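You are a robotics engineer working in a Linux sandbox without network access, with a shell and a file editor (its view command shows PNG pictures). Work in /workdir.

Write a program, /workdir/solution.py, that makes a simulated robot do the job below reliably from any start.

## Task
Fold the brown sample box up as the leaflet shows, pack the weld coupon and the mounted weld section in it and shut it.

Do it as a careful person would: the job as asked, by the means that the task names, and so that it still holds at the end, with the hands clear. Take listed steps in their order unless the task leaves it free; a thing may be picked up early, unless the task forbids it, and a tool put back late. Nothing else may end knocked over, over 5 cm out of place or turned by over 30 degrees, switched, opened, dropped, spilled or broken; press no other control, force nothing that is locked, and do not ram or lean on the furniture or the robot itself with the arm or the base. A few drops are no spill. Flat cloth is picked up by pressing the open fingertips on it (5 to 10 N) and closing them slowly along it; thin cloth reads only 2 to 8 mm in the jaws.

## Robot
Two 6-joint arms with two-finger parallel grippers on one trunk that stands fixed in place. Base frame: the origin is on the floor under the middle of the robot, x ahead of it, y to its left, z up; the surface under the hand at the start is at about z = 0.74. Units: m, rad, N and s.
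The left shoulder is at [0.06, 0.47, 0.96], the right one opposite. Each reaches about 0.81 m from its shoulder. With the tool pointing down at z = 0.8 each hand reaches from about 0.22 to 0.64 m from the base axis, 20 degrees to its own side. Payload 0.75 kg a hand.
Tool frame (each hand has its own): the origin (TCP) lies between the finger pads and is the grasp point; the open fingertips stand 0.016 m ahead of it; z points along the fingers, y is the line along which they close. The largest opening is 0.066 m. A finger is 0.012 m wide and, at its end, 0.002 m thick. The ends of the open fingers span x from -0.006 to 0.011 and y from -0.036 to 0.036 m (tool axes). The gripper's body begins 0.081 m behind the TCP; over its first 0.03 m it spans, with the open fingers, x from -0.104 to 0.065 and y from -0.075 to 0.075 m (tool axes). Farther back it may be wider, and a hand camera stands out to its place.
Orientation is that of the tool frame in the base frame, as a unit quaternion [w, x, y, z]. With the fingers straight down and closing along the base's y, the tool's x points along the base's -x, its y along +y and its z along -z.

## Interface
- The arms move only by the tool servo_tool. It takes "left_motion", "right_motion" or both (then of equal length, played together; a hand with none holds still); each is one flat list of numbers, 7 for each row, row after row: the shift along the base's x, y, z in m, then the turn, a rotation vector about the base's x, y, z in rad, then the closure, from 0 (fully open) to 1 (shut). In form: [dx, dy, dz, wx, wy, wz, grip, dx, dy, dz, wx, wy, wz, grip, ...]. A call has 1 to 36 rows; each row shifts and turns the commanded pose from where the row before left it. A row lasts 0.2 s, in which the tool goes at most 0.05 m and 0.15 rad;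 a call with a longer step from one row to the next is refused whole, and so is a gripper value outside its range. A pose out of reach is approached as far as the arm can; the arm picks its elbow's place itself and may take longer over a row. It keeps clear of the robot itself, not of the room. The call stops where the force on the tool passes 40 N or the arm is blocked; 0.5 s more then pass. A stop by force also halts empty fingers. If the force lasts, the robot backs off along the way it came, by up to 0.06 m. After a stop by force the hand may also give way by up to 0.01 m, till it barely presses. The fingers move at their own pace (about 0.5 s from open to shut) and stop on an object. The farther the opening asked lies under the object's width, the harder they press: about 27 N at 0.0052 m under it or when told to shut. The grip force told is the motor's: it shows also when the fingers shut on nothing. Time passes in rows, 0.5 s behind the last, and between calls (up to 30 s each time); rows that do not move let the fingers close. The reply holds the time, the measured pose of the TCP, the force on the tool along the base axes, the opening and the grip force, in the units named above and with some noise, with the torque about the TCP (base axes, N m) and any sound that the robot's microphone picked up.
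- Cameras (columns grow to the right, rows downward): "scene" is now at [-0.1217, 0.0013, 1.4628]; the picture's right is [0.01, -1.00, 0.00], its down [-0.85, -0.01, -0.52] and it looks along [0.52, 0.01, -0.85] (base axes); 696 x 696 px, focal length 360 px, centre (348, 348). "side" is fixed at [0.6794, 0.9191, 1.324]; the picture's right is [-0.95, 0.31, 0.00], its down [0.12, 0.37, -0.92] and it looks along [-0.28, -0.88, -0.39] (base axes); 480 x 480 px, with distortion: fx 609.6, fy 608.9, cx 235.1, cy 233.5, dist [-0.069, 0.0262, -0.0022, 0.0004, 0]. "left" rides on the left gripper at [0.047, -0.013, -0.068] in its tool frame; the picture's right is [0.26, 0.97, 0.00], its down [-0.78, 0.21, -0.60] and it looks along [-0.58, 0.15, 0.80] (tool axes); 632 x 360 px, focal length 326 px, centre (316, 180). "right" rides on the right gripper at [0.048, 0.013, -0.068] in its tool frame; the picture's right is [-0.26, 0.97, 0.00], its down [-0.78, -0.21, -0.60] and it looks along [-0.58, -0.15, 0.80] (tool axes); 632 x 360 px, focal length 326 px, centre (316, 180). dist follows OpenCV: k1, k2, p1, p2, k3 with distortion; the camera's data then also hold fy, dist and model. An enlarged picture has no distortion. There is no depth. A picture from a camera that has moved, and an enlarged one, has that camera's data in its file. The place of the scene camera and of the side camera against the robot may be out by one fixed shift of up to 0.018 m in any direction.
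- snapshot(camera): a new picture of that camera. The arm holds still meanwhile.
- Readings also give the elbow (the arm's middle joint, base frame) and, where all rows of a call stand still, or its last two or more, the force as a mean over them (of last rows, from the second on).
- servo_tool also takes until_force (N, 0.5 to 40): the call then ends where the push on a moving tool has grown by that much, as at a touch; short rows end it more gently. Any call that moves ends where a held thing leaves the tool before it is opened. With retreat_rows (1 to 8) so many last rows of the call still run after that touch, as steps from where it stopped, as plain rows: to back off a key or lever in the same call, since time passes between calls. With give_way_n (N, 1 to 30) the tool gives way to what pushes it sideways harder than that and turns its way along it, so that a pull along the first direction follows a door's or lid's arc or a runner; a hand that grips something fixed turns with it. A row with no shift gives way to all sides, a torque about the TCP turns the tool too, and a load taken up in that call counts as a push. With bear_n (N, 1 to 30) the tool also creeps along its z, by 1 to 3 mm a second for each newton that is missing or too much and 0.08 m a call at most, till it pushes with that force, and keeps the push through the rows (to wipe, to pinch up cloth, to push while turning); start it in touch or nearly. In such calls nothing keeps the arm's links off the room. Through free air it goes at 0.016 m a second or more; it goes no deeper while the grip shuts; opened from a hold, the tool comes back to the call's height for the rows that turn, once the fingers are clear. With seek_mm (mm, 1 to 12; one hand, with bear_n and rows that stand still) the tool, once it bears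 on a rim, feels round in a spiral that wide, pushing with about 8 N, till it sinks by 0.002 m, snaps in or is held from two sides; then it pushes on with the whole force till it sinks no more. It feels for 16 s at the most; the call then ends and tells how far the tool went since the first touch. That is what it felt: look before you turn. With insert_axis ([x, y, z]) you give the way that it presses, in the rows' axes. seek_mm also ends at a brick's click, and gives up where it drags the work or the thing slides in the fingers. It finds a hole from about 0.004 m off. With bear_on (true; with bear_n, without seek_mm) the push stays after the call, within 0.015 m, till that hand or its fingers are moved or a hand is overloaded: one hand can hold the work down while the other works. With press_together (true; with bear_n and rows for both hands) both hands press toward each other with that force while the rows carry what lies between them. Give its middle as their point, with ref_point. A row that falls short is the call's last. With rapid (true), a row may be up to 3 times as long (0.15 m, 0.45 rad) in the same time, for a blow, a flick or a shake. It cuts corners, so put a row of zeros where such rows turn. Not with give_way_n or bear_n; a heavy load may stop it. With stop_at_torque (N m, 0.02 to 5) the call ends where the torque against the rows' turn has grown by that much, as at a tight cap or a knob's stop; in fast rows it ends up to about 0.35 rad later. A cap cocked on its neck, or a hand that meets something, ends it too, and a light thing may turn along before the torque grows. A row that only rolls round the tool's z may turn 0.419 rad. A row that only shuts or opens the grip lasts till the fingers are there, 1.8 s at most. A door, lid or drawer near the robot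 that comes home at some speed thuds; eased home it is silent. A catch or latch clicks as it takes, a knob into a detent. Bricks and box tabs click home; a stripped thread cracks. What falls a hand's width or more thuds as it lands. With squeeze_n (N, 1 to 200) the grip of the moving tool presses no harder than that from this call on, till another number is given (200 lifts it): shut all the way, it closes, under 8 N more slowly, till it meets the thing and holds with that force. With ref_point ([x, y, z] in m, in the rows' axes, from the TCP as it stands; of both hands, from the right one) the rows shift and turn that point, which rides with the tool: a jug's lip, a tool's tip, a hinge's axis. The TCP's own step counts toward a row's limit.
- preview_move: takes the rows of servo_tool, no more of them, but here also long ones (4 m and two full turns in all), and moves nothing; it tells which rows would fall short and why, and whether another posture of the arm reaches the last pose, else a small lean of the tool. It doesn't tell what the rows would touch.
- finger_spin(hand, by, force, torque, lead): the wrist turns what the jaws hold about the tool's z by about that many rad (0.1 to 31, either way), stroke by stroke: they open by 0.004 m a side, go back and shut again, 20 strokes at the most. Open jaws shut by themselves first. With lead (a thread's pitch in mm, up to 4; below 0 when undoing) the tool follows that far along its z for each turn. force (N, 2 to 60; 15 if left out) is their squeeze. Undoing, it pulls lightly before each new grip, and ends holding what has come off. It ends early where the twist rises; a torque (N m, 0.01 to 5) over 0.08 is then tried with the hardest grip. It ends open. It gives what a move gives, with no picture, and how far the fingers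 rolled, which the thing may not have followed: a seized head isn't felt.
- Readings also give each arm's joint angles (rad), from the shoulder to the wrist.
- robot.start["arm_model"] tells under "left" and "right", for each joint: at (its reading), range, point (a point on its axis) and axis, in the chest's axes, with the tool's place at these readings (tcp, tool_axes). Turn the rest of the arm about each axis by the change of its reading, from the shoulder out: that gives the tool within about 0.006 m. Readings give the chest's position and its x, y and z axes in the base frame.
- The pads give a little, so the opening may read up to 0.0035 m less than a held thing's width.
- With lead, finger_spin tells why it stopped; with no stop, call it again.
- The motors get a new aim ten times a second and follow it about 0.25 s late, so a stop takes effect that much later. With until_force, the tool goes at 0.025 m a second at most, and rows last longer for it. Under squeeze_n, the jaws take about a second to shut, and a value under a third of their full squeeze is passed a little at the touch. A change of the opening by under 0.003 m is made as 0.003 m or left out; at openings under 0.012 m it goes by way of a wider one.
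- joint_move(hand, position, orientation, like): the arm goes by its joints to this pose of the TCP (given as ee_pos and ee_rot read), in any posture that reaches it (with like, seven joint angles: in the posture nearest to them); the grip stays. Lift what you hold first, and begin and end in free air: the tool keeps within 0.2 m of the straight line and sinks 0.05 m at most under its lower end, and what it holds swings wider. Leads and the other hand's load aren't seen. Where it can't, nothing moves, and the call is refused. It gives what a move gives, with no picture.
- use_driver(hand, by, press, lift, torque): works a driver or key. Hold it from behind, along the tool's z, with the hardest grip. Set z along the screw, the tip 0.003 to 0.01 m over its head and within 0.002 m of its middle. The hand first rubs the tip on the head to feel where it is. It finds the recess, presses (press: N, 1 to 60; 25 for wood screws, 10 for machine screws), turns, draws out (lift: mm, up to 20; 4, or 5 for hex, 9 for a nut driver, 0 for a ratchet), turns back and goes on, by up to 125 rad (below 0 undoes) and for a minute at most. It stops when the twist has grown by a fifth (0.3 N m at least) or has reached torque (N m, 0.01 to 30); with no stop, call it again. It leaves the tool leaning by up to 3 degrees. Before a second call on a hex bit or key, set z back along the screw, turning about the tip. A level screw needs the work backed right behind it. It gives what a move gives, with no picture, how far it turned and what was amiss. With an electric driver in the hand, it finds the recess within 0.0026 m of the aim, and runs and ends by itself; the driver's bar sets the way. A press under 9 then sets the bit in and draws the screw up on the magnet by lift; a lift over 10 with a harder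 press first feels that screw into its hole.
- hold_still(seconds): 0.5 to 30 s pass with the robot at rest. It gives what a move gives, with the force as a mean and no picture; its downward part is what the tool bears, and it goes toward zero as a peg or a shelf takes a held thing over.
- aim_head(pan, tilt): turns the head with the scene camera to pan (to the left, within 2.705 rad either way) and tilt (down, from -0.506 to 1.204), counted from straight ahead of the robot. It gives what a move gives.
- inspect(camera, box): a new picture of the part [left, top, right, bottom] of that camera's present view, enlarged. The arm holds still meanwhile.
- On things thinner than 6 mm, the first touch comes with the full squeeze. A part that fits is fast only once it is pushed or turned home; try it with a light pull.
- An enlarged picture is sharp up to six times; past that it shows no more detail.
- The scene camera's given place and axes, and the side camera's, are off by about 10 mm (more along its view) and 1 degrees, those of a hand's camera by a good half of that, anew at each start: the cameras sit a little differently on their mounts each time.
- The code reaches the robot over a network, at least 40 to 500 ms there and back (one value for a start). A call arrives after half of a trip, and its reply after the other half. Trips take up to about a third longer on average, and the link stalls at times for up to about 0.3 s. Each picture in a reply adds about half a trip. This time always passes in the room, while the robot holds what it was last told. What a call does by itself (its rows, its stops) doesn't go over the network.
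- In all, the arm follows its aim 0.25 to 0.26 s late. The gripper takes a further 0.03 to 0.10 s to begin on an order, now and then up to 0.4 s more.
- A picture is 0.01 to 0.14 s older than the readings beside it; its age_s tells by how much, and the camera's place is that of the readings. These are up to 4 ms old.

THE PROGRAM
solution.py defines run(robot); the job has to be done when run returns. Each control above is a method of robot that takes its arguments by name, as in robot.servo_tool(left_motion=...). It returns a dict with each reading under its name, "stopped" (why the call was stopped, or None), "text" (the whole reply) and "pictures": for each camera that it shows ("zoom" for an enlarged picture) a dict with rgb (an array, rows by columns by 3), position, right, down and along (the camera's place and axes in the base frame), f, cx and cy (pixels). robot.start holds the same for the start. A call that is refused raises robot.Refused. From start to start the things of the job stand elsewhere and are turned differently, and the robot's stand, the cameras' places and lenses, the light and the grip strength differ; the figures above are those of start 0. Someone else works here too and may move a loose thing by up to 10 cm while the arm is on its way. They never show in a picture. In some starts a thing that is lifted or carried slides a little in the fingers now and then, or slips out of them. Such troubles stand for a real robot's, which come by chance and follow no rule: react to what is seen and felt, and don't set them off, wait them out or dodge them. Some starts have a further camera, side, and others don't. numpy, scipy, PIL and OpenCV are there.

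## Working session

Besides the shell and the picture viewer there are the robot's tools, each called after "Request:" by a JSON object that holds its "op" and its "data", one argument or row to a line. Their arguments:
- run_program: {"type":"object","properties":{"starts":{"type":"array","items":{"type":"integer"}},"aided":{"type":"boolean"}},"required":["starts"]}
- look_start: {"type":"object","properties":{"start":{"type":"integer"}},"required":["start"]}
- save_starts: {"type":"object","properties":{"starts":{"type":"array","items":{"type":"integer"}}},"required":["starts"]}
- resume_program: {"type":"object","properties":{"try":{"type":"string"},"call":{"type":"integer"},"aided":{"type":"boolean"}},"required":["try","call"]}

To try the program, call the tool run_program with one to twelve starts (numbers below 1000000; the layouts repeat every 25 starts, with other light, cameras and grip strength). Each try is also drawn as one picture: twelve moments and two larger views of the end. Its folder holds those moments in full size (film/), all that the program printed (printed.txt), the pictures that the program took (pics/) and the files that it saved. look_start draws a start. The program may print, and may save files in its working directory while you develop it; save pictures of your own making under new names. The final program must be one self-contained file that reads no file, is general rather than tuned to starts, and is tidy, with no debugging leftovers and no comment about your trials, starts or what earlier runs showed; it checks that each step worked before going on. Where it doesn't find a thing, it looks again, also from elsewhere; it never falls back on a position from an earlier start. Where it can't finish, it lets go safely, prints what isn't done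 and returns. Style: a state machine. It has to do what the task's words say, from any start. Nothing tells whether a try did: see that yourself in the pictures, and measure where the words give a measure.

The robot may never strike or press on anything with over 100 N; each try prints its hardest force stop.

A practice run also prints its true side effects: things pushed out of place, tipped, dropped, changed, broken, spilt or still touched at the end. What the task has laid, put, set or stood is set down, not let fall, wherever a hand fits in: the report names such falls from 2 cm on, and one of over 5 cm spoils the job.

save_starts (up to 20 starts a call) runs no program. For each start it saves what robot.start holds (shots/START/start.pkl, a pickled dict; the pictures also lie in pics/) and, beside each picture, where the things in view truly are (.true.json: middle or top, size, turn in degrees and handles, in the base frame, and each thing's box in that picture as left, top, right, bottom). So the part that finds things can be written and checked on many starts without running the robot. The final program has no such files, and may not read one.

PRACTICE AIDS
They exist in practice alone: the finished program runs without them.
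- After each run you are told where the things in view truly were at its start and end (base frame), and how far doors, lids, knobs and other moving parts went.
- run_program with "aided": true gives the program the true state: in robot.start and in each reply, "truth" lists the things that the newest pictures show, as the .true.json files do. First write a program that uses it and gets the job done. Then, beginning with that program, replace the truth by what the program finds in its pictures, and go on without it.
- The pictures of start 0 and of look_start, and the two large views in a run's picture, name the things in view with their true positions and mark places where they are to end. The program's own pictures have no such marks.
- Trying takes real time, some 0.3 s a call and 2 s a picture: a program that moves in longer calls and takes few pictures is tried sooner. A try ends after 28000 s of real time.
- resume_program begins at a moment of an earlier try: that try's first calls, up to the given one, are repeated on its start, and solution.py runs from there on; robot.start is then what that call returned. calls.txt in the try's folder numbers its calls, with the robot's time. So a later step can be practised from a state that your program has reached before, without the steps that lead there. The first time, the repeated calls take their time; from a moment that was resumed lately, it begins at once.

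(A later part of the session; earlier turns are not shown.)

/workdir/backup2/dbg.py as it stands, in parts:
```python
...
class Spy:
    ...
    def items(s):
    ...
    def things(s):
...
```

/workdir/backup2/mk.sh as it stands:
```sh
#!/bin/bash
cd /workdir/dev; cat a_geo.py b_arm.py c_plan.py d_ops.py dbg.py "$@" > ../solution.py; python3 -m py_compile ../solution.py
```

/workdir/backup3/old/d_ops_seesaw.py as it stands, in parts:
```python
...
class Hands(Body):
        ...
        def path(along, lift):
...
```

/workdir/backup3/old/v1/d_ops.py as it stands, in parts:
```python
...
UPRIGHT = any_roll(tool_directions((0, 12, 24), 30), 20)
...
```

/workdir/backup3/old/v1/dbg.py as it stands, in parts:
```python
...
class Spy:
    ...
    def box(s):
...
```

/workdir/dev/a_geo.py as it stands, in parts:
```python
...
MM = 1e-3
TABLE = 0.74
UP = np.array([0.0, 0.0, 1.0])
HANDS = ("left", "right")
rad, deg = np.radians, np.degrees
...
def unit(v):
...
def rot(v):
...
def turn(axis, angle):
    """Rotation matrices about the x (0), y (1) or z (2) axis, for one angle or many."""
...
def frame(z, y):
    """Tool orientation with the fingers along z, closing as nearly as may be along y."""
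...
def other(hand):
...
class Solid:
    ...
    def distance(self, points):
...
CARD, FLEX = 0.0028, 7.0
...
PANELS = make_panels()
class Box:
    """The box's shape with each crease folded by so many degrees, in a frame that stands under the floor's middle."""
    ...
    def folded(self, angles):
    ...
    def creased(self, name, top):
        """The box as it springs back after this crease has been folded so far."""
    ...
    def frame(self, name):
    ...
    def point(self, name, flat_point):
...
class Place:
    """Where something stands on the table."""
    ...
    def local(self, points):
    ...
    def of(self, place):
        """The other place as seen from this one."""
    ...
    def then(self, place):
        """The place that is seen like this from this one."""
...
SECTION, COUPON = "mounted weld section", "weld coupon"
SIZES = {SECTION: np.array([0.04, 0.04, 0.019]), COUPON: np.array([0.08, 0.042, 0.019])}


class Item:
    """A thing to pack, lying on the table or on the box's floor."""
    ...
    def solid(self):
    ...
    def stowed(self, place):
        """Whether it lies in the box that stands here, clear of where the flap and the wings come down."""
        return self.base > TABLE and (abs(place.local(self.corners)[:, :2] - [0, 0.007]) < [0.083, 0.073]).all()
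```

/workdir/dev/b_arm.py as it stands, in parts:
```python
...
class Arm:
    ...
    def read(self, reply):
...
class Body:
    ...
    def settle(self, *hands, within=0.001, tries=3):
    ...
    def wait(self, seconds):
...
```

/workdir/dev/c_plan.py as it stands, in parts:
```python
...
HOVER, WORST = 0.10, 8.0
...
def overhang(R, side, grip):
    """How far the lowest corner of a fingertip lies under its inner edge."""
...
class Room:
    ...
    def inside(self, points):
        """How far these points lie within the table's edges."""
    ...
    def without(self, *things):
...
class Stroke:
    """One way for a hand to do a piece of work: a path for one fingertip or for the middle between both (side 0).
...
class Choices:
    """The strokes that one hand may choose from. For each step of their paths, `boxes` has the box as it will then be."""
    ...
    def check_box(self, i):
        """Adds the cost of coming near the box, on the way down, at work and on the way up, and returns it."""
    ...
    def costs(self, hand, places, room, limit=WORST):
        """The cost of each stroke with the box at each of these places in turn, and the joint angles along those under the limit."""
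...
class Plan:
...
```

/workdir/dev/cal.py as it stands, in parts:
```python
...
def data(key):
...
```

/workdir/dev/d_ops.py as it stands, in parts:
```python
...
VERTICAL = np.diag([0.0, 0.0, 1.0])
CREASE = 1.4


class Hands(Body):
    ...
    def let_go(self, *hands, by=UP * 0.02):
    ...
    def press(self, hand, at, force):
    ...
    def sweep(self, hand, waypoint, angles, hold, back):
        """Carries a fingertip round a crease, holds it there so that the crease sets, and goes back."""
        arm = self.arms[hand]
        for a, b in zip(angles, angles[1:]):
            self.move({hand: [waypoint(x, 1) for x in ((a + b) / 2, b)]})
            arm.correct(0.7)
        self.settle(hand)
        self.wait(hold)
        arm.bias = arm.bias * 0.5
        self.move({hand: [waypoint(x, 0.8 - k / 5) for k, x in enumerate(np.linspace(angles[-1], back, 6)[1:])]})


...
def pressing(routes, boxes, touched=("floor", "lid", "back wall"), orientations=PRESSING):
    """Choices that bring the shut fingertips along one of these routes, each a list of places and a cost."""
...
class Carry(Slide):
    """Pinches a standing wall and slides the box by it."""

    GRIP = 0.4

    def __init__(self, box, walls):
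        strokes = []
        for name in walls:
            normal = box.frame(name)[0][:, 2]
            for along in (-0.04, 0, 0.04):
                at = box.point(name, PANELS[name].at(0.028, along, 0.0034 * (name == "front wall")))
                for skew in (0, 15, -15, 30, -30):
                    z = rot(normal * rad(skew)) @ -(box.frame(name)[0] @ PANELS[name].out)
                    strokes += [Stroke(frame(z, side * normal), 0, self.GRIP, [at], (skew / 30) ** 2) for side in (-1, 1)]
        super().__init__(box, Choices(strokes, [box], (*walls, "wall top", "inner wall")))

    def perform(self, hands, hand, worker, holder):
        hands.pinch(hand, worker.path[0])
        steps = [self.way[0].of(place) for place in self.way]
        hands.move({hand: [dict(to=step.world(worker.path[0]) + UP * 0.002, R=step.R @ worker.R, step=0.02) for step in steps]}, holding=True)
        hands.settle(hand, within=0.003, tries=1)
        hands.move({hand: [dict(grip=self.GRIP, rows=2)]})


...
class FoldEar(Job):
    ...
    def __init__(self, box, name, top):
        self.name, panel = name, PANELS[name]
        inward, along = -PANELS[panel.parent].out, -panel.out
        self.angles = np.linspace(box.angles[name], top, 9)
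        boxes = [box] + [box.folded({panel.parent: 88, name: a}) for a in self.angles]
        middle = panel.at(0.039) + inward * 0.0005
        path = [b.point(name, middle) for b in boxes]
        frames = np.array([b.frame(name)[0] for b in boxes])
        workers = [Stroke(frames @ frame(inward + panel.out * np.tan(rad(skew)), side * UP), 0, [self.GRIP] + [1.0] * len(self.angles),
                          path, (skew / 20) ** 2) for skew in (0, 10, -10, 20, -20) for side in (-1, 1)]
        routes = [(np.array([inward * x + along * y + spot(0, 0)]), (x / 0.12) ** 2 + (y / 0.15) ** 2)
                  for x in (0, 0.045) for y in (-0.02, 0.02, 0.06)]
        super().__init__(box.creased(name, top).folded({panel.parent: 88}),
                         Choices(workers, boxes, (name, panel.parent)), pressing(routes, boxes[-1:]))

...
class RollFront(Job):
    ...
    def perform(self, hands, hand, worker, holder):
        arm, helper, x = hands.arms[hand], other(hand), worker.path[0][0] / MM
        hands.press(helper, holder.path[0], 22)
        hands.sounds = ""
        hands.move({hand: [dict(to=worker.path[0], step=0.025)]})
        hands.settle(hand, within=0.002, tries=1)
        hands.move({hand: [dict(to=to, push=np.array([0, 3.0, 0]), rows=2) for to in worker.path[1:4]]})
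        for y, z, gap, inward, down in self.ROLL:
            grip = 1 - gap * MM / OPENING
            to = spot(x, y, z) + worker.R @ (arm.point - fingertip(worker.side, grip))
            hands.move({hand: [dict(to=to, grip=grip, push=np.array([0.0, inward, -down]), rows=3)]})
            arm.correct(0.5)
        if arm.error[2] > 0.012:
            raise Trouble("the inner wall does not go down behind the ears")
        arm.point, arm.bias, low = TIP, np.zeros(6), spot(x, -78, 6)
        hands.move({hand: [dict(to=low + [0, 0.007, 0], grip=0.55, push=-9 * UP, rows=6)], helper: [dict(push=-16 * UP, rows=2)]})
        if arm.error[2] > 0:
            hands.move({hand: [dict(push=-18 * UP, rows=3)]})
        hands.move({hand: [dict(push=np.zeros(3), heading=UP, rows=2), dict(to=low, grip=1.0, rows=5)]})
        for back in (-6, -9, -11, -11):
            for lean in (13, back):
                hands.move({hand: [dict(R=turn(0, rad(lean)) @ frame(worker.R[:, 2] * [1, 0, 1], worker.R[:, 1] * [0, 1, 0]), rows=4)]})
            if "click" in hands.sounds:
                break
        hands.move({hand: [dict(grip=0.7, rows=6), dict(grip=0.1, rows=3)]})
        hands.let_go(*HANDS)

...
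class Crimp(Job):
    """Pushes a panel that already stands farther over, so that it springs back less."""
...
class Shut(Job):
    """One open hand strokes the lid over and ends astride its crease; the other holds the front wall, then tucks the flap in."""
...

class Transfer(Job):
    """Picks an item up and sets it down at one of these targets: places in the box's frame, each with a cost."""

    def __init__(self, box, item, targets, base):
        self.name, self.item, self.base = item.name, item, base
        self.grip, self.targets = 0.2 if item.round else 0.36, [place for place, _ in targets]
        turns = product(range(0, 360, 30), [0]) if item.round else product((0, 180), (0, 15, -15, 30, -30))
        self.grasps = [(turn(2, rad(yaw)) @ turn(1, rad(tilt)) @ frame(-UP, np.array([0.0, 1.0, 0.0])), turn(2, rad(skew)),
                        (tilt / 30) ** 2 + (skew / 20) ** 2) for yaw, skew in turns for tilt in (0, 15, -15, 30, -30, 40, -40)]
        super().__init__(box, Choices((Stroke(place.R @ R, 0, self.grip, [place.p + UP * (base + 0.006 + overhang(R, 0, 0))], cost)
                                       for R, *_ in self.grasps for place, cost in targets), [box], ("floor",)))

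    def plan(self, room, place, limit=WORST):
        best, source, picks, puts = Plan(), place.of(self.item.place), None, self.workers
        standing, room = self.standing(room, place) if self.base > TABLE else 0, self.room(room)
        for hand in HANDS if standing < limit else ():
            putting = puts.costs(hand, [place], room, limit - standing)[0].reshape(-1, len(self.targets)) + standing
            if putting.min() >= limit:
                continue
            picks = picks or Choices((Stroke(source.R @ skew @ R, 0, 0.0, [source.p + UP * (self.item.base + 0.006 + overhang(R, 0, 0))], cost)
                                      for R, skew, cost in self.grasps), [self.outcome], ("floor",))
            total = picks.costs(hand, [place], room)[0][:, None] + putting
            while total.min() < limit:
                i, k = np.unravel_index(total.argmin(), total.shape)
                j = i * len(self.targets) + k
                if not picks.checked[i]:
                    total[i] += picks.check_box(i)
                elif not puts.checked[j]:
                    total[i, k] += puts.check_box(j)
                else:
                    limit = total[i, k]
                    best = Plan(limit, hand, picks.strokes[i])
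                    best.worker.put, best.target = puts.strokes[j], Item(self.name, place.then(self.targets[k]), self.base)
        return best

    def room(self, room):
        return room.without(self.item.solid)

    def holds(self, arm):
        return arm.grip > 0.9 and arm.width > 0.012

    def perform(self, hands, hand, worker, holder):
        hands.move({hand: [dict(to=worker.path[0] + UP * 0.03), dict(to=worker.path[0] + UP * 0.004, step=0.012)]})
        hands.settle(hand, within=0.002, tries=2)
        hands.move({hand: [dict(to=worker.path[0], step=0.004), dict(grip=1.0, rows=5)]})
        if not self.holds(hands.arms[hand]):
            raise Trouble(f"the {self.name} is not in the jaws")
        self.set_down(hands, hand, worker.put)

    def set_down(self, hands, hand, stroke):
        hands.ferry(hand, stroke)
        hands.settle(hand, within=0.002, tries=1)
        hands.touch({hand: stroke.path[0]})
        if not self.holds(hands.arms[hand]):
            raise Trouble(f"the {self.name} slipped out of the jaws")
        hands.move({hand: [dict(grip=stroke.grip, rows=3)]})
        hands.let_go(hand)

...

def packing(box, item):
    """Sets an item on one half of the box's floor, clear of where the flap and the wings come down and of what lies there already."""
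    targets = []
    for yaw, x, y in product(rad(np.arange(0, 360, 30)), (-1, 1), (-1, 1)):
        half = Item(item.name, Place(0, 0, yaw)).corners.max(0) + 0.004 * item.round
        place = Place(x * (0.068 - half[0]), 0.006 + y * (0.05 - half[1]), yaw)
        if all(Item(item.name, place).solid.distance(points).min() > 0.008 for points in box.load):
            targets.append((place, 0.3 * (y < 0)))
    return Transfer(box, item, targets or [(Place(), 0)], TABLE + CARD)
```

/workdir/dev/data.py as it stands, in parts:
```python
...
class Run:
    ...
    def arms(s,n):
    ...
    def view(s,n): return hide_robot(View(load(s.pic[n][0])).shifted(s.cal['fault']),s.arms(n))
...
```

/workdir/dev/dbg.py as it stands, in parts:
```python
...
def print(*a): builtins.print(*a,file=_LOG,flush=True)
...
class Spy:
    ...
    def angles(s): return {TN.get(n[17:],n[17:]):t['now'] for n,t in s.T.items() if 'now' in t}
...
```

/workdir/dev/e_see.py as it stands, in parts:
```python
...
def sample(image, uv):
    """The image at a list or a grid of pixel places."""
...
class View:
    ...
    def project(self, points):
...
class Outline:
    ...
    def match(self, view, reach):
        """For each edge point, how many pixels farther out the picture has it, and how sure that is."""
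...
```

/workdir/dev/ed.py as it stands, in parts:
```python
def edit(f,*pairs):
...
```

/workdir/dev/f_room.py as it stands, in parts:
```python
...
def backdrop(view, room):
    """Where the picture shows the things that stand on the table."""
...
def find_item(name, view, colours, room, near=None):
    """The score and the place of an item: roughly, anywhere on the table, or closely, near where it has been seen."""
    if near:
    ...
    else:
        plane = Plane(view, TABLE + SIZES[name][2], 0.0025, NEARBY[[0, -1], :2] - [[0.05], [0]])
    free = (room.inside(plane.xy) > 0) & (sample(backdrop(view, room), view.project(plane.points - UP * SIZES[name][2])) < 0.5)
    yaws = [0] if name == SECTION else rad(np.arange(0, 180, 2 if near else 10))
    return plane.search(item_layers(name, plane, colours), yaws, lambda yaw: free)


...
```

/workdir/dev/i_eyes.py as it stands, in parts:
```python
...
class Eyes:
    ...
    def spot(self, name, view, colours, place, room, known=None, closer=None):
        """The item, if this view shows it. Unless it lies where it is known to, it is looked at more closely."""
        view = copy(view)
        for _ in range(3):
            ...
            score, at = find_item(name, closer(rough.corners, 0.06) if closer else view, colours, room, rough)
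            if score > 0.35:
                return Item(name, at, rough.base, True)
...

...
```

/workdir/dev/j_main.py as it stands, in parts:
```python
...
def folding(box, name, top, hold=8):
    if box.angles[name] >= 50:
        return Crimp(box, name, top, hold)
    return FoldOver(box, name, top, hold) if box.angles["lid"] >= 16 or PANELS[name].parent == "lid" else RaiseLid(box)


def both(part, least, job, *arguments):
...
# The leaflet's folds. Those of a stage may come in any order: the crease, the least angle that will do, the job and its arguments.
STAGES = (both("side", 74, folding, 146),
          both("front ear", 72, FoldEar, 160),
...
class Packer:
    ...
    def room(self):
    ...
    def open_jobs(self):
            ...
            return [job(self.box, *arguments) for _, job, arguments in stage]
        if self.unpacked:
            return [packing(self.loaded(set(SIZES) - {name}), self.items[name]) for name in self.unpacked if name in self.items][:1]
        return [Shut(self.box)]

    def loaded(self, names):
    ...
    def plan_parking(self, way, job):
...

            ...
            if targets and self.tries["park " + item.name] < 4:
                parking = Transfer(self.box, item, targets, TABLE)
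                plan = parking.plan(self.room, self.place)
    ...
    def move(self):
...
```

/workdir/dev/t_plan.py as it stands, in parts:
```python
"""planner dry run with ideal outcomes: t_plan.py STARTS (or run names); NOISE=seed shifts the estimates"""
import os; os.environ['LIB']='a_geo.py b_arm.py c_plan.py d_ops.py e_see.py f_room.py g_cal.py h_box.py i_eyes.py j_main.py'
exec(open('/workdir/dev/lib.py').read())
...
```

```bash
cd /workdir/dev; cat data.py t_item.py t_eyes.py; grep -n "item" ../runs/056_start9/out.txt | head -20
```

```text
"""cases(run): labelled looks of an aided run"""
import os; os.environ['LIB']=' '.join(sorted(f for f in os.listdir('/workdir/dev') if f[1]=='_' and f[0] in 'abcdefghij' and f.endswith('.py')))
exec(open('/workdir/dev/lib.py').read())
import time
TN={'lid flap':'flap','right lid wing':'right wing','left lid wing':'left wing'}
SHORT={'right side':'Rs','left side':'Ls','right front ear':'Rfe','left front ear':'Lfe','right back ear':'Rbe','left back ear':'Lbe','front wall':'fw','wall top':'wt','inner wall':'iw','back wall':'bw','lid':'lid','right wing':'Rw','left wing':'Lw','flap':'fl'}
def records(run):
    out=[]
    with open(f'{run}/state.pkl','rb') as f:
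        while True:
            try: out.append(pickle.load(f))
            except EOFError: return out
def true_angles(T): return {TN.get(n[17:],n[17:]):t['now'] for n,t in T.items() if 'now' in t}
def true_place(T):
    b=T['brown sample box']; P=Place(*b['centre'][:2],rad(b['yaw'])); A=[[0,0,0]]; B=[b['centre']]
    for k in ('right side','left side','front wall','back wall'):
        t=T.get('brown sample box '+k)
        if t and np.linalg.norm((P.world(PANELS[k].hinge)-t['pivot'])[:2])<0.0025: A.append(PANELS[k].hinge); B.append(t['pivot'])
    return Place(*least_squares(lambda x:np.r_[(Place(*x).world(np.array(A))-B)[:,:2].ravel(),0.05*(x[2]-P.yaw)],[*P.p[:2],P.yaw]).x)
class Run:
    def __init__(s,name):
        s.name=name; s.dir='/workdir/runs/'+name; s.rec=records(s.dir); s.cal=c=s.rec[0]; s.gauge=Place(*c['gauge'])
        s.colours=Colours.__new__(Colours); vars(s.colours).update(c['colours'])
        s.room=Room(c['edges'],[Solid(t,1) for t in c['things']])
        L=readlog(s.dir); last={}; N=[]
        for n,d in enumerate(L):
            last.update({k:v for k,v in d.items() if k.startswith(('left_','right_'))})
            if d['pics'] and n: N.append((n,dict(last)))
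        F=[f for f in sorted(glob.glob(f'{s.dir}/pics/*.png'),key=lambda f:int(os.path.basename(f).split('_')[0])) if not os.path.basename(f).startswith('000')]
        s.pic={n:(f,d) for (n,d),f in zip(N,F[-len(N):])}
    def arms(s,n):
        A={h:Arm(h,s.pic[n][1]) for h in HANDS}
        for h,a in A.items(): a.calibrate(s.cal['faults'][h])
        return A
    def view(s,n): return hide_robot(View(load(s.pic[n][0])).shifted(s.cal['fault']),s.arms(n))
    def of(s,what): return [r for r in s.rec if r['what']==what]
    def truth(s,r): return Box(true_angles(r['T'])),s.gauge.then(true_place(r['T']))
def draw(view,box,im=None,col=(255,0,0)):
    im=np.uint8(np.clip(view.rgb,0,255)).copy() if im is None else im
    o=Outline(view,box)
    for u,f in zip(o.uv,o.free): cv2.circle(im,(int(u[0]),int(u[1])),1,col if f else (0,255,255) if col[0] else col,-1)
    return im
RUNS=[os.path.basename(d) for d in sorted(glob.glob('/workdir/runs/048*')+glob.glob('/workdir/runs/053*'))]
exec(open('/workdir/dev/data.py').read())
ROOMS=pickle.load(open('rooms.pkl','rb'))
def err(name,P,t,g=Place()):
    d=g.then(Place(*t['centre'][:2],rad(t['yaw']))).of(P); return f"{np.hypot(*d.p[:2])*1000:.0f}mm"+(f" {deg(wrap(2*d.yaw)/2):.0f}d" if name==COUPON else '')
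t0=time.process_time()
for s in range(25):
    st=pickle.load(open(f'/workdir/shots/{s}/start.pkl','rb')); V=View(st['pictures']['scene']); E,lp,T=ROOMS[s]
    hide_robot(V,{h:Arm(h,st) for h in HANDS}); C=Colours([Plane(V)]); room=Room(E,[Solid(Place(*lp).world(LEAFLET),1)]); out=[]
    for n in SIZES:
        sc,P=find_item(n,V,C,room); W=copy(V); W.hidden=cover(V.hidden.copy(),V,Item(n,P).corners+(Item(n,P).corners-P.p-UP*0.75)*0.5)
        out.append(f'{sc:.2f} {err(n,P,T[n])} ({find_item(n,W,C,room)[0]:.2f})')
    print(s,' | '.join(out),end='\n' if s%2 else '      ')
print((time.process_time()-t0)/100)
for name in RUNS[4:]:
    R=Run(name); out=[]
    for r in R.of('item'):
        n=r['name']; t=r['T'][n]; P=R.gauge.then(Place(*t['centre'][:2],0)); 
        sc,Q=find_item(n,R.view(r['n']),R.colours,R.room,Item(n,P,TABLE+CARD*(t['centre'][2]>0.751))); out.append(f"{r['n']}{n[0]} {sc:.2f} {err(n,Q,t,R.gauge)}")
    print(name,' | '.join(out))
exec(open('/workdir/dev/data.py').read())
for name in RUNS[4:6]:
    R=Run(name); B=R.of('box'); E=Eyes.__new__(Eyes); E.colours=R.colours; items={}; old=None; zooms=0
    for r in B[:2]+B[-8:]:
        def view(points,margin=0):
            global zooms; zooms+=points is not NEARBY and len(points)<20
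            return R.view(r['n']+(points is NEARBY or len(points)<20))
        E.view=view
        b,P=E.find_box(Box(r['before']),Box(r['after']),[Place(*p) for p in r['way']],R.room)
        items={**items,**{n:Item(n,P.then(old.of(i.place)),i.base) for n,i in items.items() if i.base>TABLE}}
        items=E.find_items(b,P,R.room,items); old=P
        print(r['n'],b.shut,zooms,[(n[0],(i.place.p[:2]*1000).round(),i.stowed(P)) for n,i in items.items()],E.sees_change(b,P,[i for i in items.values() if i.base==TABLE],R.room))
41:  item 67 mounted weld section (678,121,0)  err 2mm 0d tilt 0
42:  item 67 weld coupon (521,35,10)  err 2mm -1d tilt 0
60:  item 86 mounted weld section (693,268,0)  err 1mm 0d tilt 0
79:  item 106 weld coupon (665,-180,8)  err 1mm -1d tilt 0
317:  item 357 weld coupon (435,-516,134)  err 407mm -55d tilt 0
336:  item 377 weld coupon (435,-516,134)  err 407mm -55d tilt 0
348:  item 390 weld coupon (664,-180,10)  err 1mm 1d tilt 0
```

```bash
cd /workdir/dev; cat > /tmp/t1.py <<'E'
exec(open('/workdir/dev/data.py').read())
import re
for name in ['056_start0','056_start9','056_start11','056_start20']:
    R=Run(name); out=[]
    for l in open(R.dir+'/out.txt'):
        m=re.match(r'  item (\d+) (.*) \((-?\d+),(-?\d+),(\d+)\) (in)? *err (\d+)',l)
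        if not m: continue
        n=int(m[1]); it=Item(m[2],Place(int(m[3])*MM,int(m[4])*MM,rad(int(m[5]))),TABLE+CARD*bool(m[6]))
        best=(0,)
        for k in range(n-5,n+1):
            if k in R.pic and 'zoom' in R.pic[k][0]:
                V=R.view(k); sc,Q=find_item(m[2],V,R.colours,R.room,it)
                best=max(best,(round(float(sc),2),k,int(V.f)))
        out.append(f"{m[2][0]} {best} err{m[7]}")
        if int(m[7])>100: print(R.pic[best[1]][0], R.cal['things'][0][[0,3,4,7],:2])
    print(name,' | '.join(out))
E
python3 /tmp/t1.py
```

```text
056_start0 m (0.73, 66, 3801) err2 | w (0.95, 64, 472) err2 | m (0.72, 87, 3859) err5 | w (0.91, 105, 472) err4 | m (0.81, 699, 3744) err2 | m (0.82, 717, 3744) err1 | w (0.92, 715, 472) err2
/workdir/runs/056_start9/pics/403_zoom.png [[ 0.754 -0.241]
 [ 0.867 -0.397]
 [ 0.414 -0.487]
 [ 0.528 -0.644]]
/workdir/runs/056_start9/pics/423_zoom.png [[ 0.754 -0.241]
 [ 0.867 -0.397]
 [ 0.414 -0.487]
 [ 0.528 -0.644]]
056_start9 m (0.72, 66, 3989) err2 | w (0.95, 64, 467) err2 | m (0.71, 86, 3915) err1 | w (0.88, 104, 467) err1 | w (0.43, 357, 2977) err407 | w (0.44, 375, 467) err407 | w (0.9, 388, 467) err1
056_start11 m (0.74, 67, 3695) err2 | w (0.94, 65, 456) err3 | m (0.56, 143, 456) err6 | w (0.9, 163, 456) err4 | m (0.75, 698, 3754) err1 | m (0.76, 717, 2839) err1 | w (0.9, 715, 1293) err0
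056_start20 m (0.75, 63, 473) err2 | w (0.96, 64, 473) err4 | m (0.71, 280, 3920) err6 | w (0.94, 296, 473) err5 | m (0.54, 735, 1298) err5
```

```bash
cd /workdir/dev; python3 mont.py 2 600 ../runs/056_start9/pics/400_zoom.png ../runs/056_start9/pics/403_zoom.png
```

```text
[ WARN:0@0.006] global loadsave.cpp:275 findDecoder imread_('../runs/056_start9/pics/400_zoom.png'): can't open/read file: check file path/integrity
Traceback (most recent call last):
  File "/workdir/dev/mont.py", line 12, in <module>
    if __name__=='__main__': mont(sys.argv[3:],int(sys.argv[1]),int(sys.argv[2]))
                             ~~~~^^^^^^^^^^^^^^^^^^^^^^^^^^^^^^^^^^^^^^^^^^^^^^^^
  File "/workdir/dev/mont.py", line 4, in mont
    if size: I=[cv2.resize(i,(size,int(i.shape[0]*size/i.shape[1])),interpolation=cv2.INTER_AREA) for i in I]
                                       ^^^^^^^
AttributeError: 'NoneType' object has no attribute 'shape'
```

View /tmp/a.png

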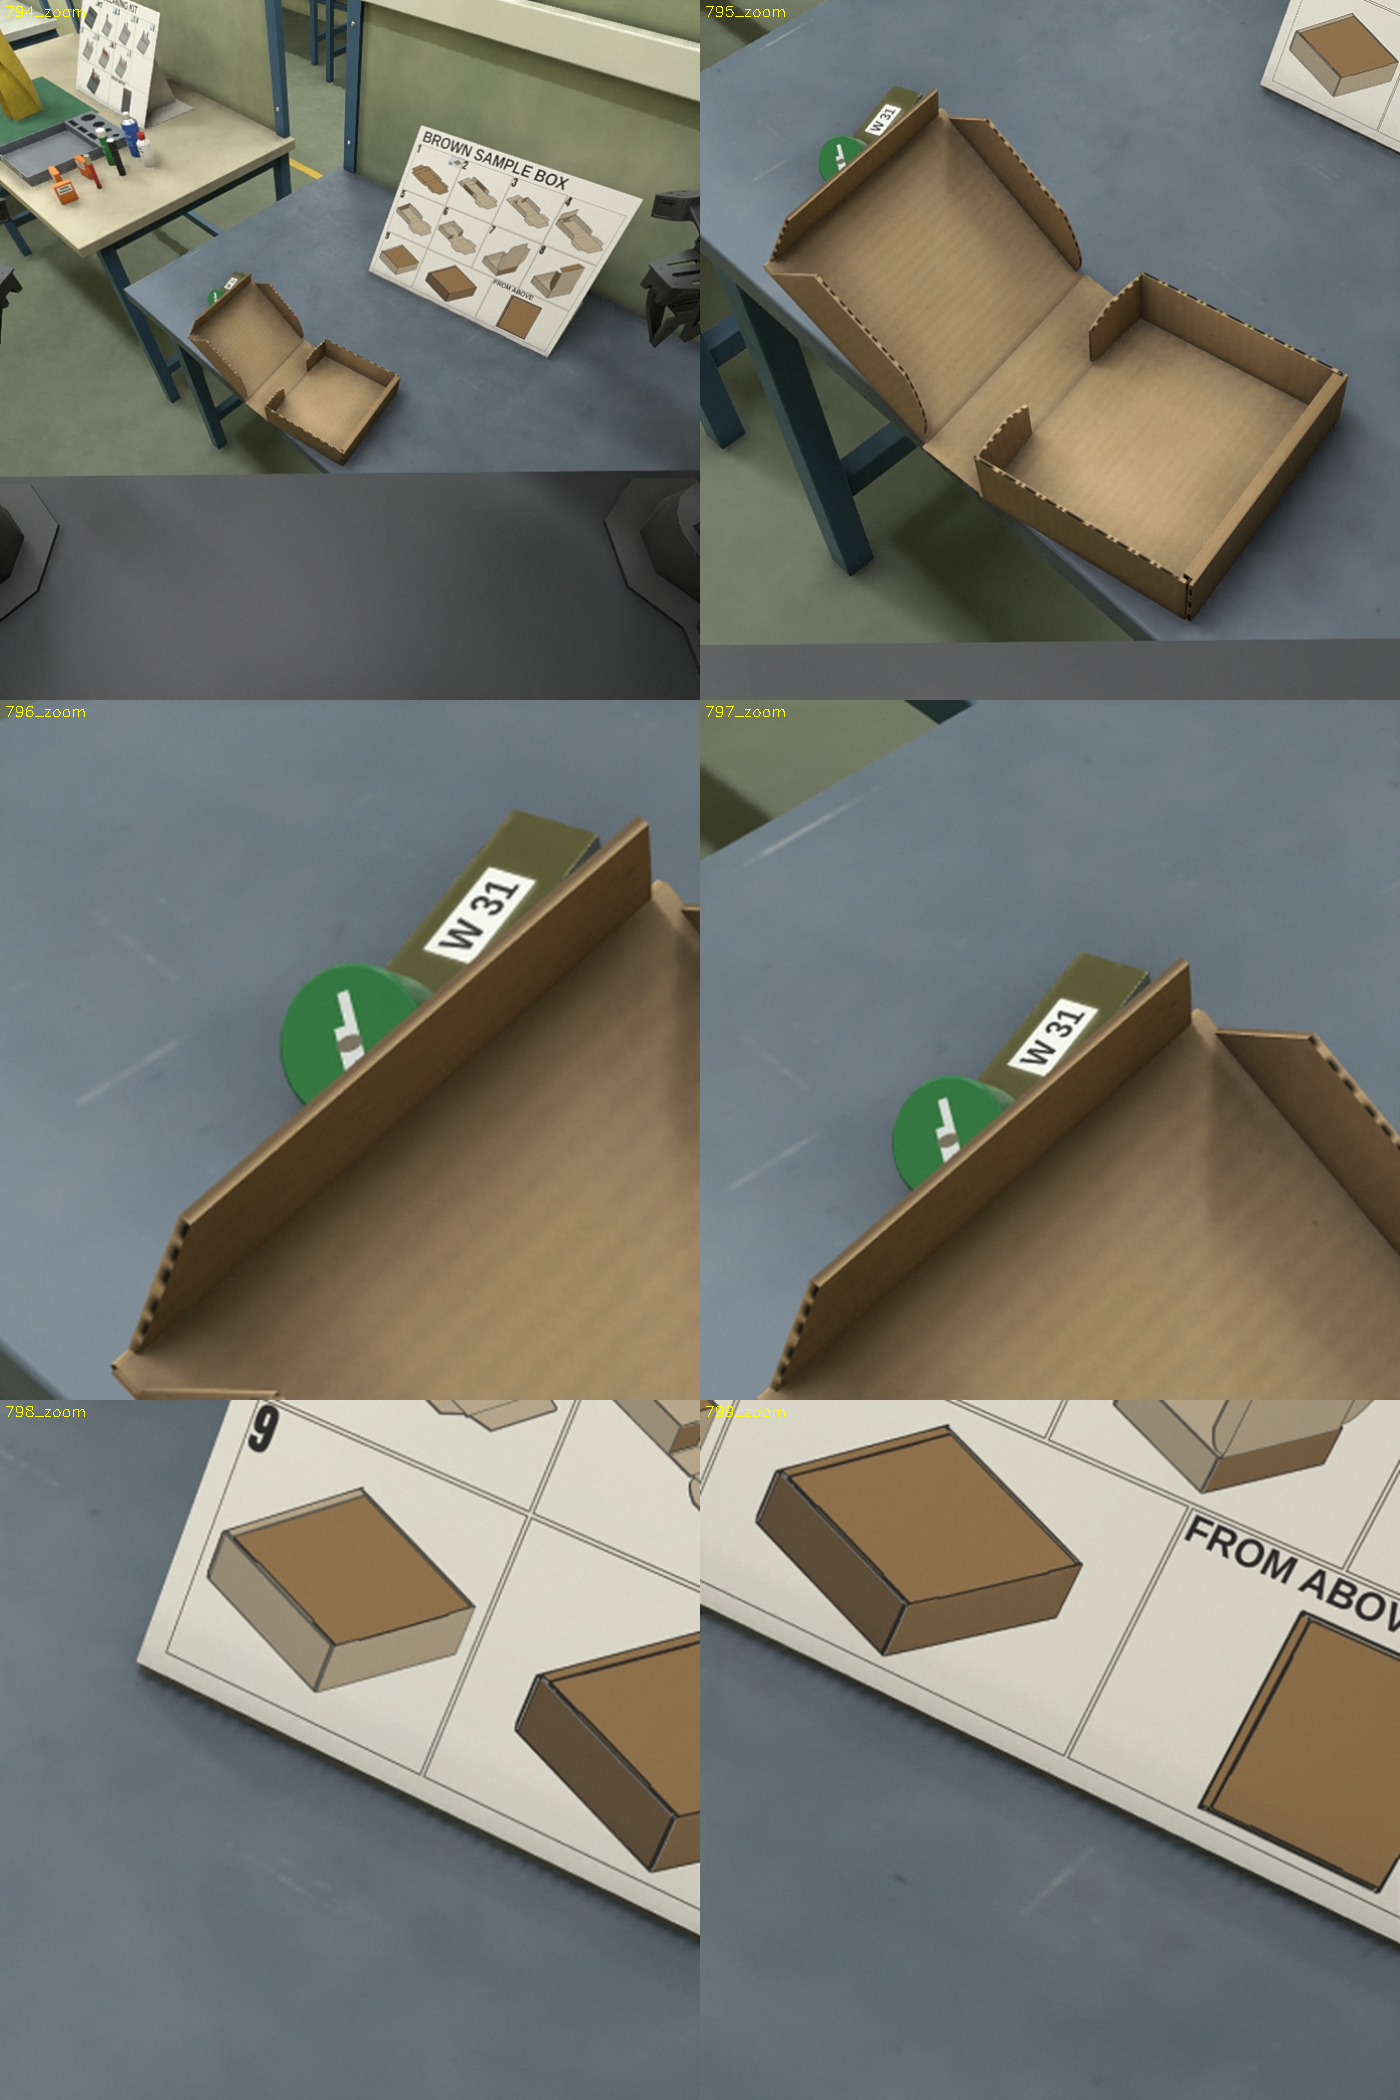

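```bash
cd /workdir/dev; python3 mont.py 2 450 ../runs/056_start9/pics/423_zoom.png ../runs/056_start9/pics/403_zoom.png
```

```text
(no output)
```

View /tmp/a.png

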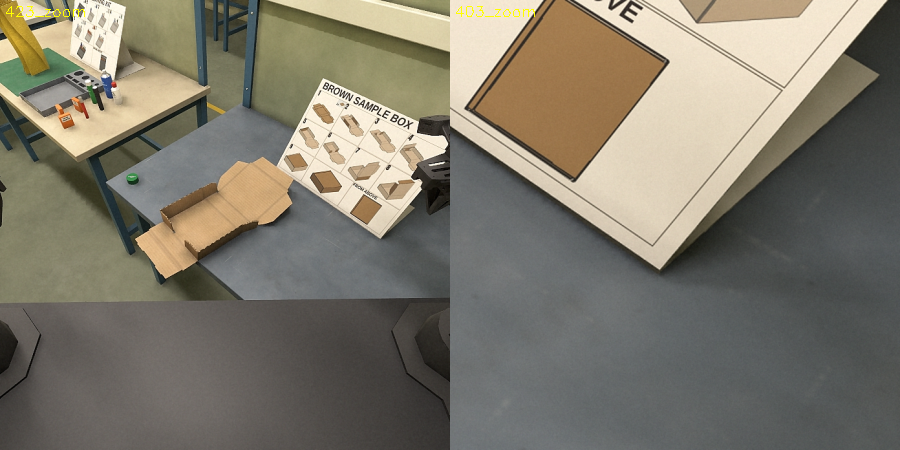

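```bash
cd /workdir/dev; cat ed.py; mkdir -p ../backup4; cp *.py ../backup4/; cat > /tmp/e1.py <<'E'
exec(open('/workdir/dev/ed.py').read())
edit('d_ops.py',
('''        self.settle(hand)
        self.wait(hold)''','''        self.settle(hand, tries=6)
        self.wait(hold)'''),
('''CREASE = 1.4
''','''CREASE, UPRIGHT = 1.4, 92
'''),
('''    """Pinches a standing wall and slides the box by it."""

    GRIP = 0.4

    def __init__(self, box, walls):
        strokes = []
        for name in walls:
            normal = box.frame(name)[0][:, 2]
            for along in (-0.04, 0, 0.04):
                at = box.point(name, PANELS[name].at(0.028, along, 0.0034 * (name == "front wall")))
                for skew in (0, 15, -15, 30, -30):
                    z = rot(normal * rad(skew)) @ -(box.frame(name)[0] @ PANELS[name].out)
''','''    """Pinches a standing wall and slides the box by it. The jaws never lean outward, since that would open the wall's crease."""

    GRIP = 0.4

    def __init__(self, box, walls):
        strokes, pinched = [], box if box.rolled else box.folded({name: max(box.angles[name], UPRIGHT + 1) for name in walls})
        for name in walls:
            normal = pinched.frame(name)[0][:, 2]
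            for along in (-0.04, 0, 0.04):
                at = pinched.point(name, PANELS[name].at(0.028, along, 0.0034 * (name == "front wall")))
                for skew in (0, 15, -15, 30, -30):
                    z = rot(normal * rad(skew)) @ -(pinched.frame(name)[0] @ PANELS[name].out)
'''),
('''        boxes = [box] + [box.folded({panel.parent: 88, name: a}) for a in self.angles]
''','''        boxes = [box] + [box.folded({panel.parent: 89 if box.rolled else UPRIGHT, name: a}) for a in self.angles]
'''),
('''box.creased(name, top).folded({panel.parent: 88}),''','''box.creased(name, top).folded({panel.parent: 90}),'''),
('''        for y, z, gap, inward, down in self.ROLL:''','''        for y, z, gap, inward, down in self.ROLL[:3] + self.ROLL:'''),
)
s=open('d_ops.py').read()
a=s.index('class Transfer(Job):'); b=s.index('    def room(self, room):\n        return room.without(self.item.solid)')
s=s[:a]+'''class Transfer(Job):
    """Picks an item up from the table and sets it down at one of these targets: places in the box's frame, each with a cost."""

    def __init__(self, box, item, loose, targets, base):
        self.name, self.item, self.loose, self.base, self.picking = item.name, item, loose, base, {}
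        self.grip, self.targets = 0.2 if item.round else 0.36, [place for place, _ in targets]
        turns = product(range(0, 360, 30), [0]) if item.round else product((0, 180), (0, 15, -15, 30, -30))
        self.grasps = [(turn(2, rad(yaw)) @ turn(1, rad(tilt)) @ frame(-UP, np.array([0.0, 1.0, 0.0])), turn(2, rad(skew)),
                        (tilt / 30) ** 2 + (skew / 20) ** 2) for yaw, skew in turns for tilt in (0, 15, -15, 30, -30, 40, -40)]
        super().__init__(box, Choices((Stroke(place.R @ R, 0, self.grip, [place.p + UP * (base + 0.006 + overhang(R, 0, 0))], cost)
                                       for R, *_ in self.grasps for place, cost in targets), [box], ("floor",)))

    def picks(self, place):
        """The ways to take hold of the item with the box standing here."""
        source, beside = place.of(self.item.place), [place.local(item.solid.points) for item in self.loose if item is not self.item]
        return Choices((Stroke(source.R @ skew @ R, 0, 0.0, [source.p + UP * (TABLE + 0.006 + overhang(R, 0, 0))], cost)
                        for R, skew, cost in self.grasps), [Box(self.outcome.angles, [*self.outcome.load, *beside])], ("floor",))

    def flight(self, place):
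        """For each target, the cost of having to lift the item over the raised lid."""
        lines = np.linspace(place.local(self.item.place.p), [target.p for target in self.targets], 12)[..., :2]
        near = cdist(lines.reshape(-1, 2), self.sweep[self.sweep[:, 2] > TABLE + 0.06, :2]) < 0.055
        return 1.6 * near.any(1).reshape(12, -1).any(0)

    def plan(self, room, place, limit=WORST):
        best, picks, puts = Plan(), None, self.workers
        standing = self.standing(room, place) if self.base > TABLE else 0
        for hand in HANDS if standing < limit else ():
            if hand not in self.picking:
                self.picking[hand] = self.picks(place).costs(hand, [place], room.without(*(item.solid for item in self.loose)))[0]
            putting = puts.costs(hand, [place], self.room(room), limit - standing - self.picking[hand].min())[0]
            total = self.picking[hand][:, None] + putting.reshape(-1, len(self.targets)) + standing
            if total.min() < limit:
                total += self.flight(place)
            while total.min() < limit:
                picks = picks or self.picks(place)
                i, k = np.unravel_index(total.argmin(), total.shape)
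                j = i * len(self.targets) + k
                if not picks.checked[i]:
                    total[i] += picks.check_box(i)
                elif not puts.checked[j]:
                    total[i, k] += puts.check_box(j)
                else:
                    limit = total[i, k]
                    best = Plan(limit, hand, picks.strokes[i])
                    best.worker.put, best.target = puts.strokes[j], Item(self.name, place.then(self.targets[k]), self.base)
            picks = None
        return best

'''+s[b:]
a=s.index('def packing(box, item):')
s=s[:a]+'''def packing(box, item, loose):
    """Sets an item on one half of the box's floor, clear of where the flap and the wings come down and of what lies there already."""
    targets = []
    for yaw, x, y in product(rad(np.arange(0, 360, 30)), (-1, 1), (-1, 1)):
        half = Item(item.name, Place(0, 0, yaw)).corners.max(0) + 0.004 * item.round
        place = Place(x * (0.068 - half[0]), 0.006 + y * (0.05 - half[1]), yaw)
        gap = min((Item(item.name, place).solid.distance(points).min() for points in box.load), default=1)
        targets.append((gap, place, 0.3 * (y < 0)))
    least = min(0.008, max(gap for gap, *_ in targets))
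    return Transfer(box, item, loose, [target for gap, *target in targets if gap >= least], TABLE + CARD)


class Nudge(Job):
    """Presses on an item that lies too near a wall, at this place in the box's frame, and slides it toward the floor's middle."""

    def __init__(self, box, name, place):
        self.name, corners = name, Item(name, place).corners - STOWAGE_MIDDLE
        inward = np.maximum(0, -corners.min(0) - STOWAGE + 0.014) - np.maximum(0, corners.max(0) - STOWAGE + 0.014)
        top = place.p + UP * (TABLE + CARD + SIZES[name][2])
        routes = [(np.array([spot(x, y)]), 0) for x in (-45, 0, 45) for y in (-30, 10, 50)]
        super().__init__(box, pressing([(np.array([top, top + inward * [1, 1, 0]]), 0)], [box, box]),
                         pressing([route for route in routes if np.linalg.norm(route[0] - top) > 0.08], [box]))

    def perform(self, hands, hand, worker, holder):
        hands.press(other(hand), holder.path[0], 14)
        hands.press(hand, worker.path[0], 5)
        way = worker.path[1] - worker.path[0]
        hands.move({hand: [dict(to=hands.arms[hand].aim + way, step=0.004, push=3 * unit(way) - 5 * UP)]})
        hands.let_go(*HANDS)
'''
open('d_ops.py','w').write(s)
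edit('a_geo.py',
('''SIZES = {SECTION: np.array([0.04, 0.04, 0.019]), COUPON: np.array([0.08, 0.042, 0.019])}
''','''SIZES = {SECTION: np.array([0.04, 0.04, 0.019]), COUPON: np.array([0.08, 0.042, 0.019])}
STOWAGE_MIDDLE, STOWAGE = np.array([0, 0.007, TABLE]), np.array([0.083, 0.073, 0.05])
'''),
('''(abs(place.local(self.corners)[:, :2] - [0, 0.007]) < [0.083, 0.073]).all()''','''(abs(place.local(self.corners) - STOWAGE_MIDDLE) < STOWAGE).all()'''))
edit('j_main.py',
('''both("side", 74, folding, 146)''','''both("side", 81, folding, 152)'''),
('''        return Crimp(box, name, top, hold)''','''        return Crimp(box, name, top + 3, hold)'''),
('''        if self.unpacked:
            return [packing(self.loaded(set(SIZES) - {name}), self.items[name]) for name in self.unpacked if name in self.items][:1]
        return [Shut(self.box)]''','''        astray = [self.items[name] for name in self.unpacked if name in self.items]
        return ([Nudge(self.loaded(set(SIZES) - {item.name}), item.name, self.place.of(item.place)) for item in astray if item.base > TABLE]
                or [packing(self.box, item, self.loose) for item in astray] or [Shut(self.box) for _ in range(not self.missing)])'''),
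('''Transfer(self.box, item, targets, TABLE)''','''Transfer(self.box, item, self.loose, targets, TABLE)'''))
edit('f_room.py',
('''    free = (room.inside(plane.xy) > 0) & (sample(backdrop(view, room), view.project(plane.points - UP * SIZES[name][2])) < 0.5)
''','''    feet = plane.points - UP * SIZES[name][2]
    free = (room.inside(plane.xy) > 0) & (sample(backdrop(view, room), view.project(feet)) < 0.5)
    for thing in room.things[1:]:
        free &= thing.distance(feet.reshape(-1, 3)).reshape(free.shape) > 0.012
'''))
edit('i_eyes.py',
('''            if score > 0.35:''','''            if score > (0.35 if rough.round else 0.52):'''))
E
python3 /tmp/e1.py; grep -n "job.name\|\.way" j_main.py | head -20; cat x_tmp.py x_common.py | head -70; cat mk.sh
```

```text
def edit(f,*pairs):
    s=open('/workdir/dev/'+f).read()
    for a,b in pairs:
        assert a in s,(f,a); s=s.replace(a,b,1)
    open('/workdir/dev/'+f,'w').write(s)
def between(f,a,b,new):
    s=open('/workdir/dev/'+f).read(); i=s.index(a); j=s.index(b,i) if b else len(s)
    open('/workdir/dev/'+f,'w').write(s[:i]+new+s[j:])
100:                    best = (cost, routes.way_to(goal), job)
119:        self.box, self.place = self.eyes.find_box(self.box, job.outcome if job else self.box, job.way if job else [old], self.fixtures)
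153:            raise Stuck(f"the hands cannot reach the box for '{self.job.name}'")
154:        self.count(self.job.name)
185:        way = Routes(self.room, self.box, self.place, self.barred).way_to(self.goal)
196:        job.way = job.way or [self.place]
200:            self.tries.update({"things moved": 1, job.name: -1})
207:                    self.items[job.name] = plan.target
209:                print(f"{job.name}: {trouble}")
211:            hands.work_at(job.way[-1], job.outcome, job.room(self.room))

_look=Packer.look
def look(s):
    n=_look(s)
    if not hasattr(s,'sought'):
        s.sought=1; s.hands.work_at(s.place,s.box,s.room); s.eyes.seek_items(list(SIZES),s.place,s.fixtures)
    return n
Packer.look=look

LONG={v:k for k,v in SHORT.items()}
def look(b):
    b.robot.snapshot(camera='scene'); print('  look',b.robot.n,b.robot.news())
    b.items=b.robot.items(); b.place,b.box=b.robot.box()
    inside={n for n,i in b.items.items() if abs(b.place.local(i.place.p)).max()<0.08}
    b.box.load=[b.place.local(b.items[n].solid.points) for n in inside]
    b.loose={n:i for n,i in b.items.items() if n not in inside}; b.room=room10([i.solid for i in b.loose.values()])
def pack(b,n):
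    i=b.loose[n]
    if i.round: T=[(Place(x*MM,y*MM,rad(a)),abs(x)/200) for x in (-42,42) for y in (-20,20) for a in range(0,360,30)]
    else: T=[(Place(x*MM,y*MM,rad(a+f)),c) for x in (-30,30) for a,y,c in ((0,24,0),(90,26,0)) for f in (0,180)]
    job=Transfer(b.box,i,b.place.of(i.place),T,TABLE+CARD)
    plan=job.plan(room10([o.solid for m,o in b.loose.items() if m!=n]),b.place)
    if plan.cost<8: execute(b,job,plan)
    else: print('NO PACK',n)
def execute(b,job,plan,*a):
    print('  do',b.robot.n,type(job).__name__,getattr(job,'name',''),f'{plan.cost:.1f}',*[desc(h,k,b.place)+' |' for h,k in plan.strokes.items()])
    b.work_at(b.place,b.box)
    try:
        b.hover(plan.strokes)
        job.perform(b,plan.hand,plan.worker,plan.holder,*a)
    except Trouble as e:
        print('TROUBLE',b.robot.n,e); b.let_go(*plan.strokes)
    b.leave(*plan.strokes); look(b)
def drag(b,goal):
    A=b.box.angles; walls=[n for n in ('left side','right side') if 70<A[n]<110]+['front wall']*(A['inner wall']>80)
    job=Carry(b.box,walls) if walls else Drag(b.box)
    for share in (1,0.5,0.25):
        G=b.place.toward(goal,share); plan=job.plan(b.room,b.place,b.place.toward(G,0.5),G)
        if plan.cost<6: return execute(b,job,plan,G)
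    print('NO DRAG'); raise Trouble("no drag")
GRID=[Place(x,y,rad(a)) for x in np.arange(0.30,0.55,0.02) for y in np.arange(-0.2,0.21,0.04) for a in range(105,256,10)]
def attempt(b,make,*a,good=2.2):
    for k in range(4):
        t=time.process_time(); job=make(b.box,*a); plan=job.plan(b.room,b.place)
        if plan.cost>good:
            c,P=job.best_place(b.room,[(P,0.5+2*b.place.apart(P)) for P in GRID])
            print(f'  here {plan.cost:.1f} best {c:.1f}',P and pl(P),f'{time.process_time()-t:.0f}s')
            if P and c<plan.cost-0.3*k and k<3: drag(b,P); continue
        if plan.cost<8: execute(b,job,plan)
        else: print('NO WAY',make.__name__,a)
        return
def begin(robot,**known):
    b=Hands(Spy(robot))
    for k,v in known.items(): b.robot.T.setdefault('brown sample box '+{v:k for k,v in TN.items()}.get(LONG[k],LONG[k]),{'now':v})
    b.home(); look(b); return b
#!/bin/bash
cd /workdir/dev; cat [a-j]_*.py "$@" > ../solution.py; python3 -m py_compile ../solution.py
```

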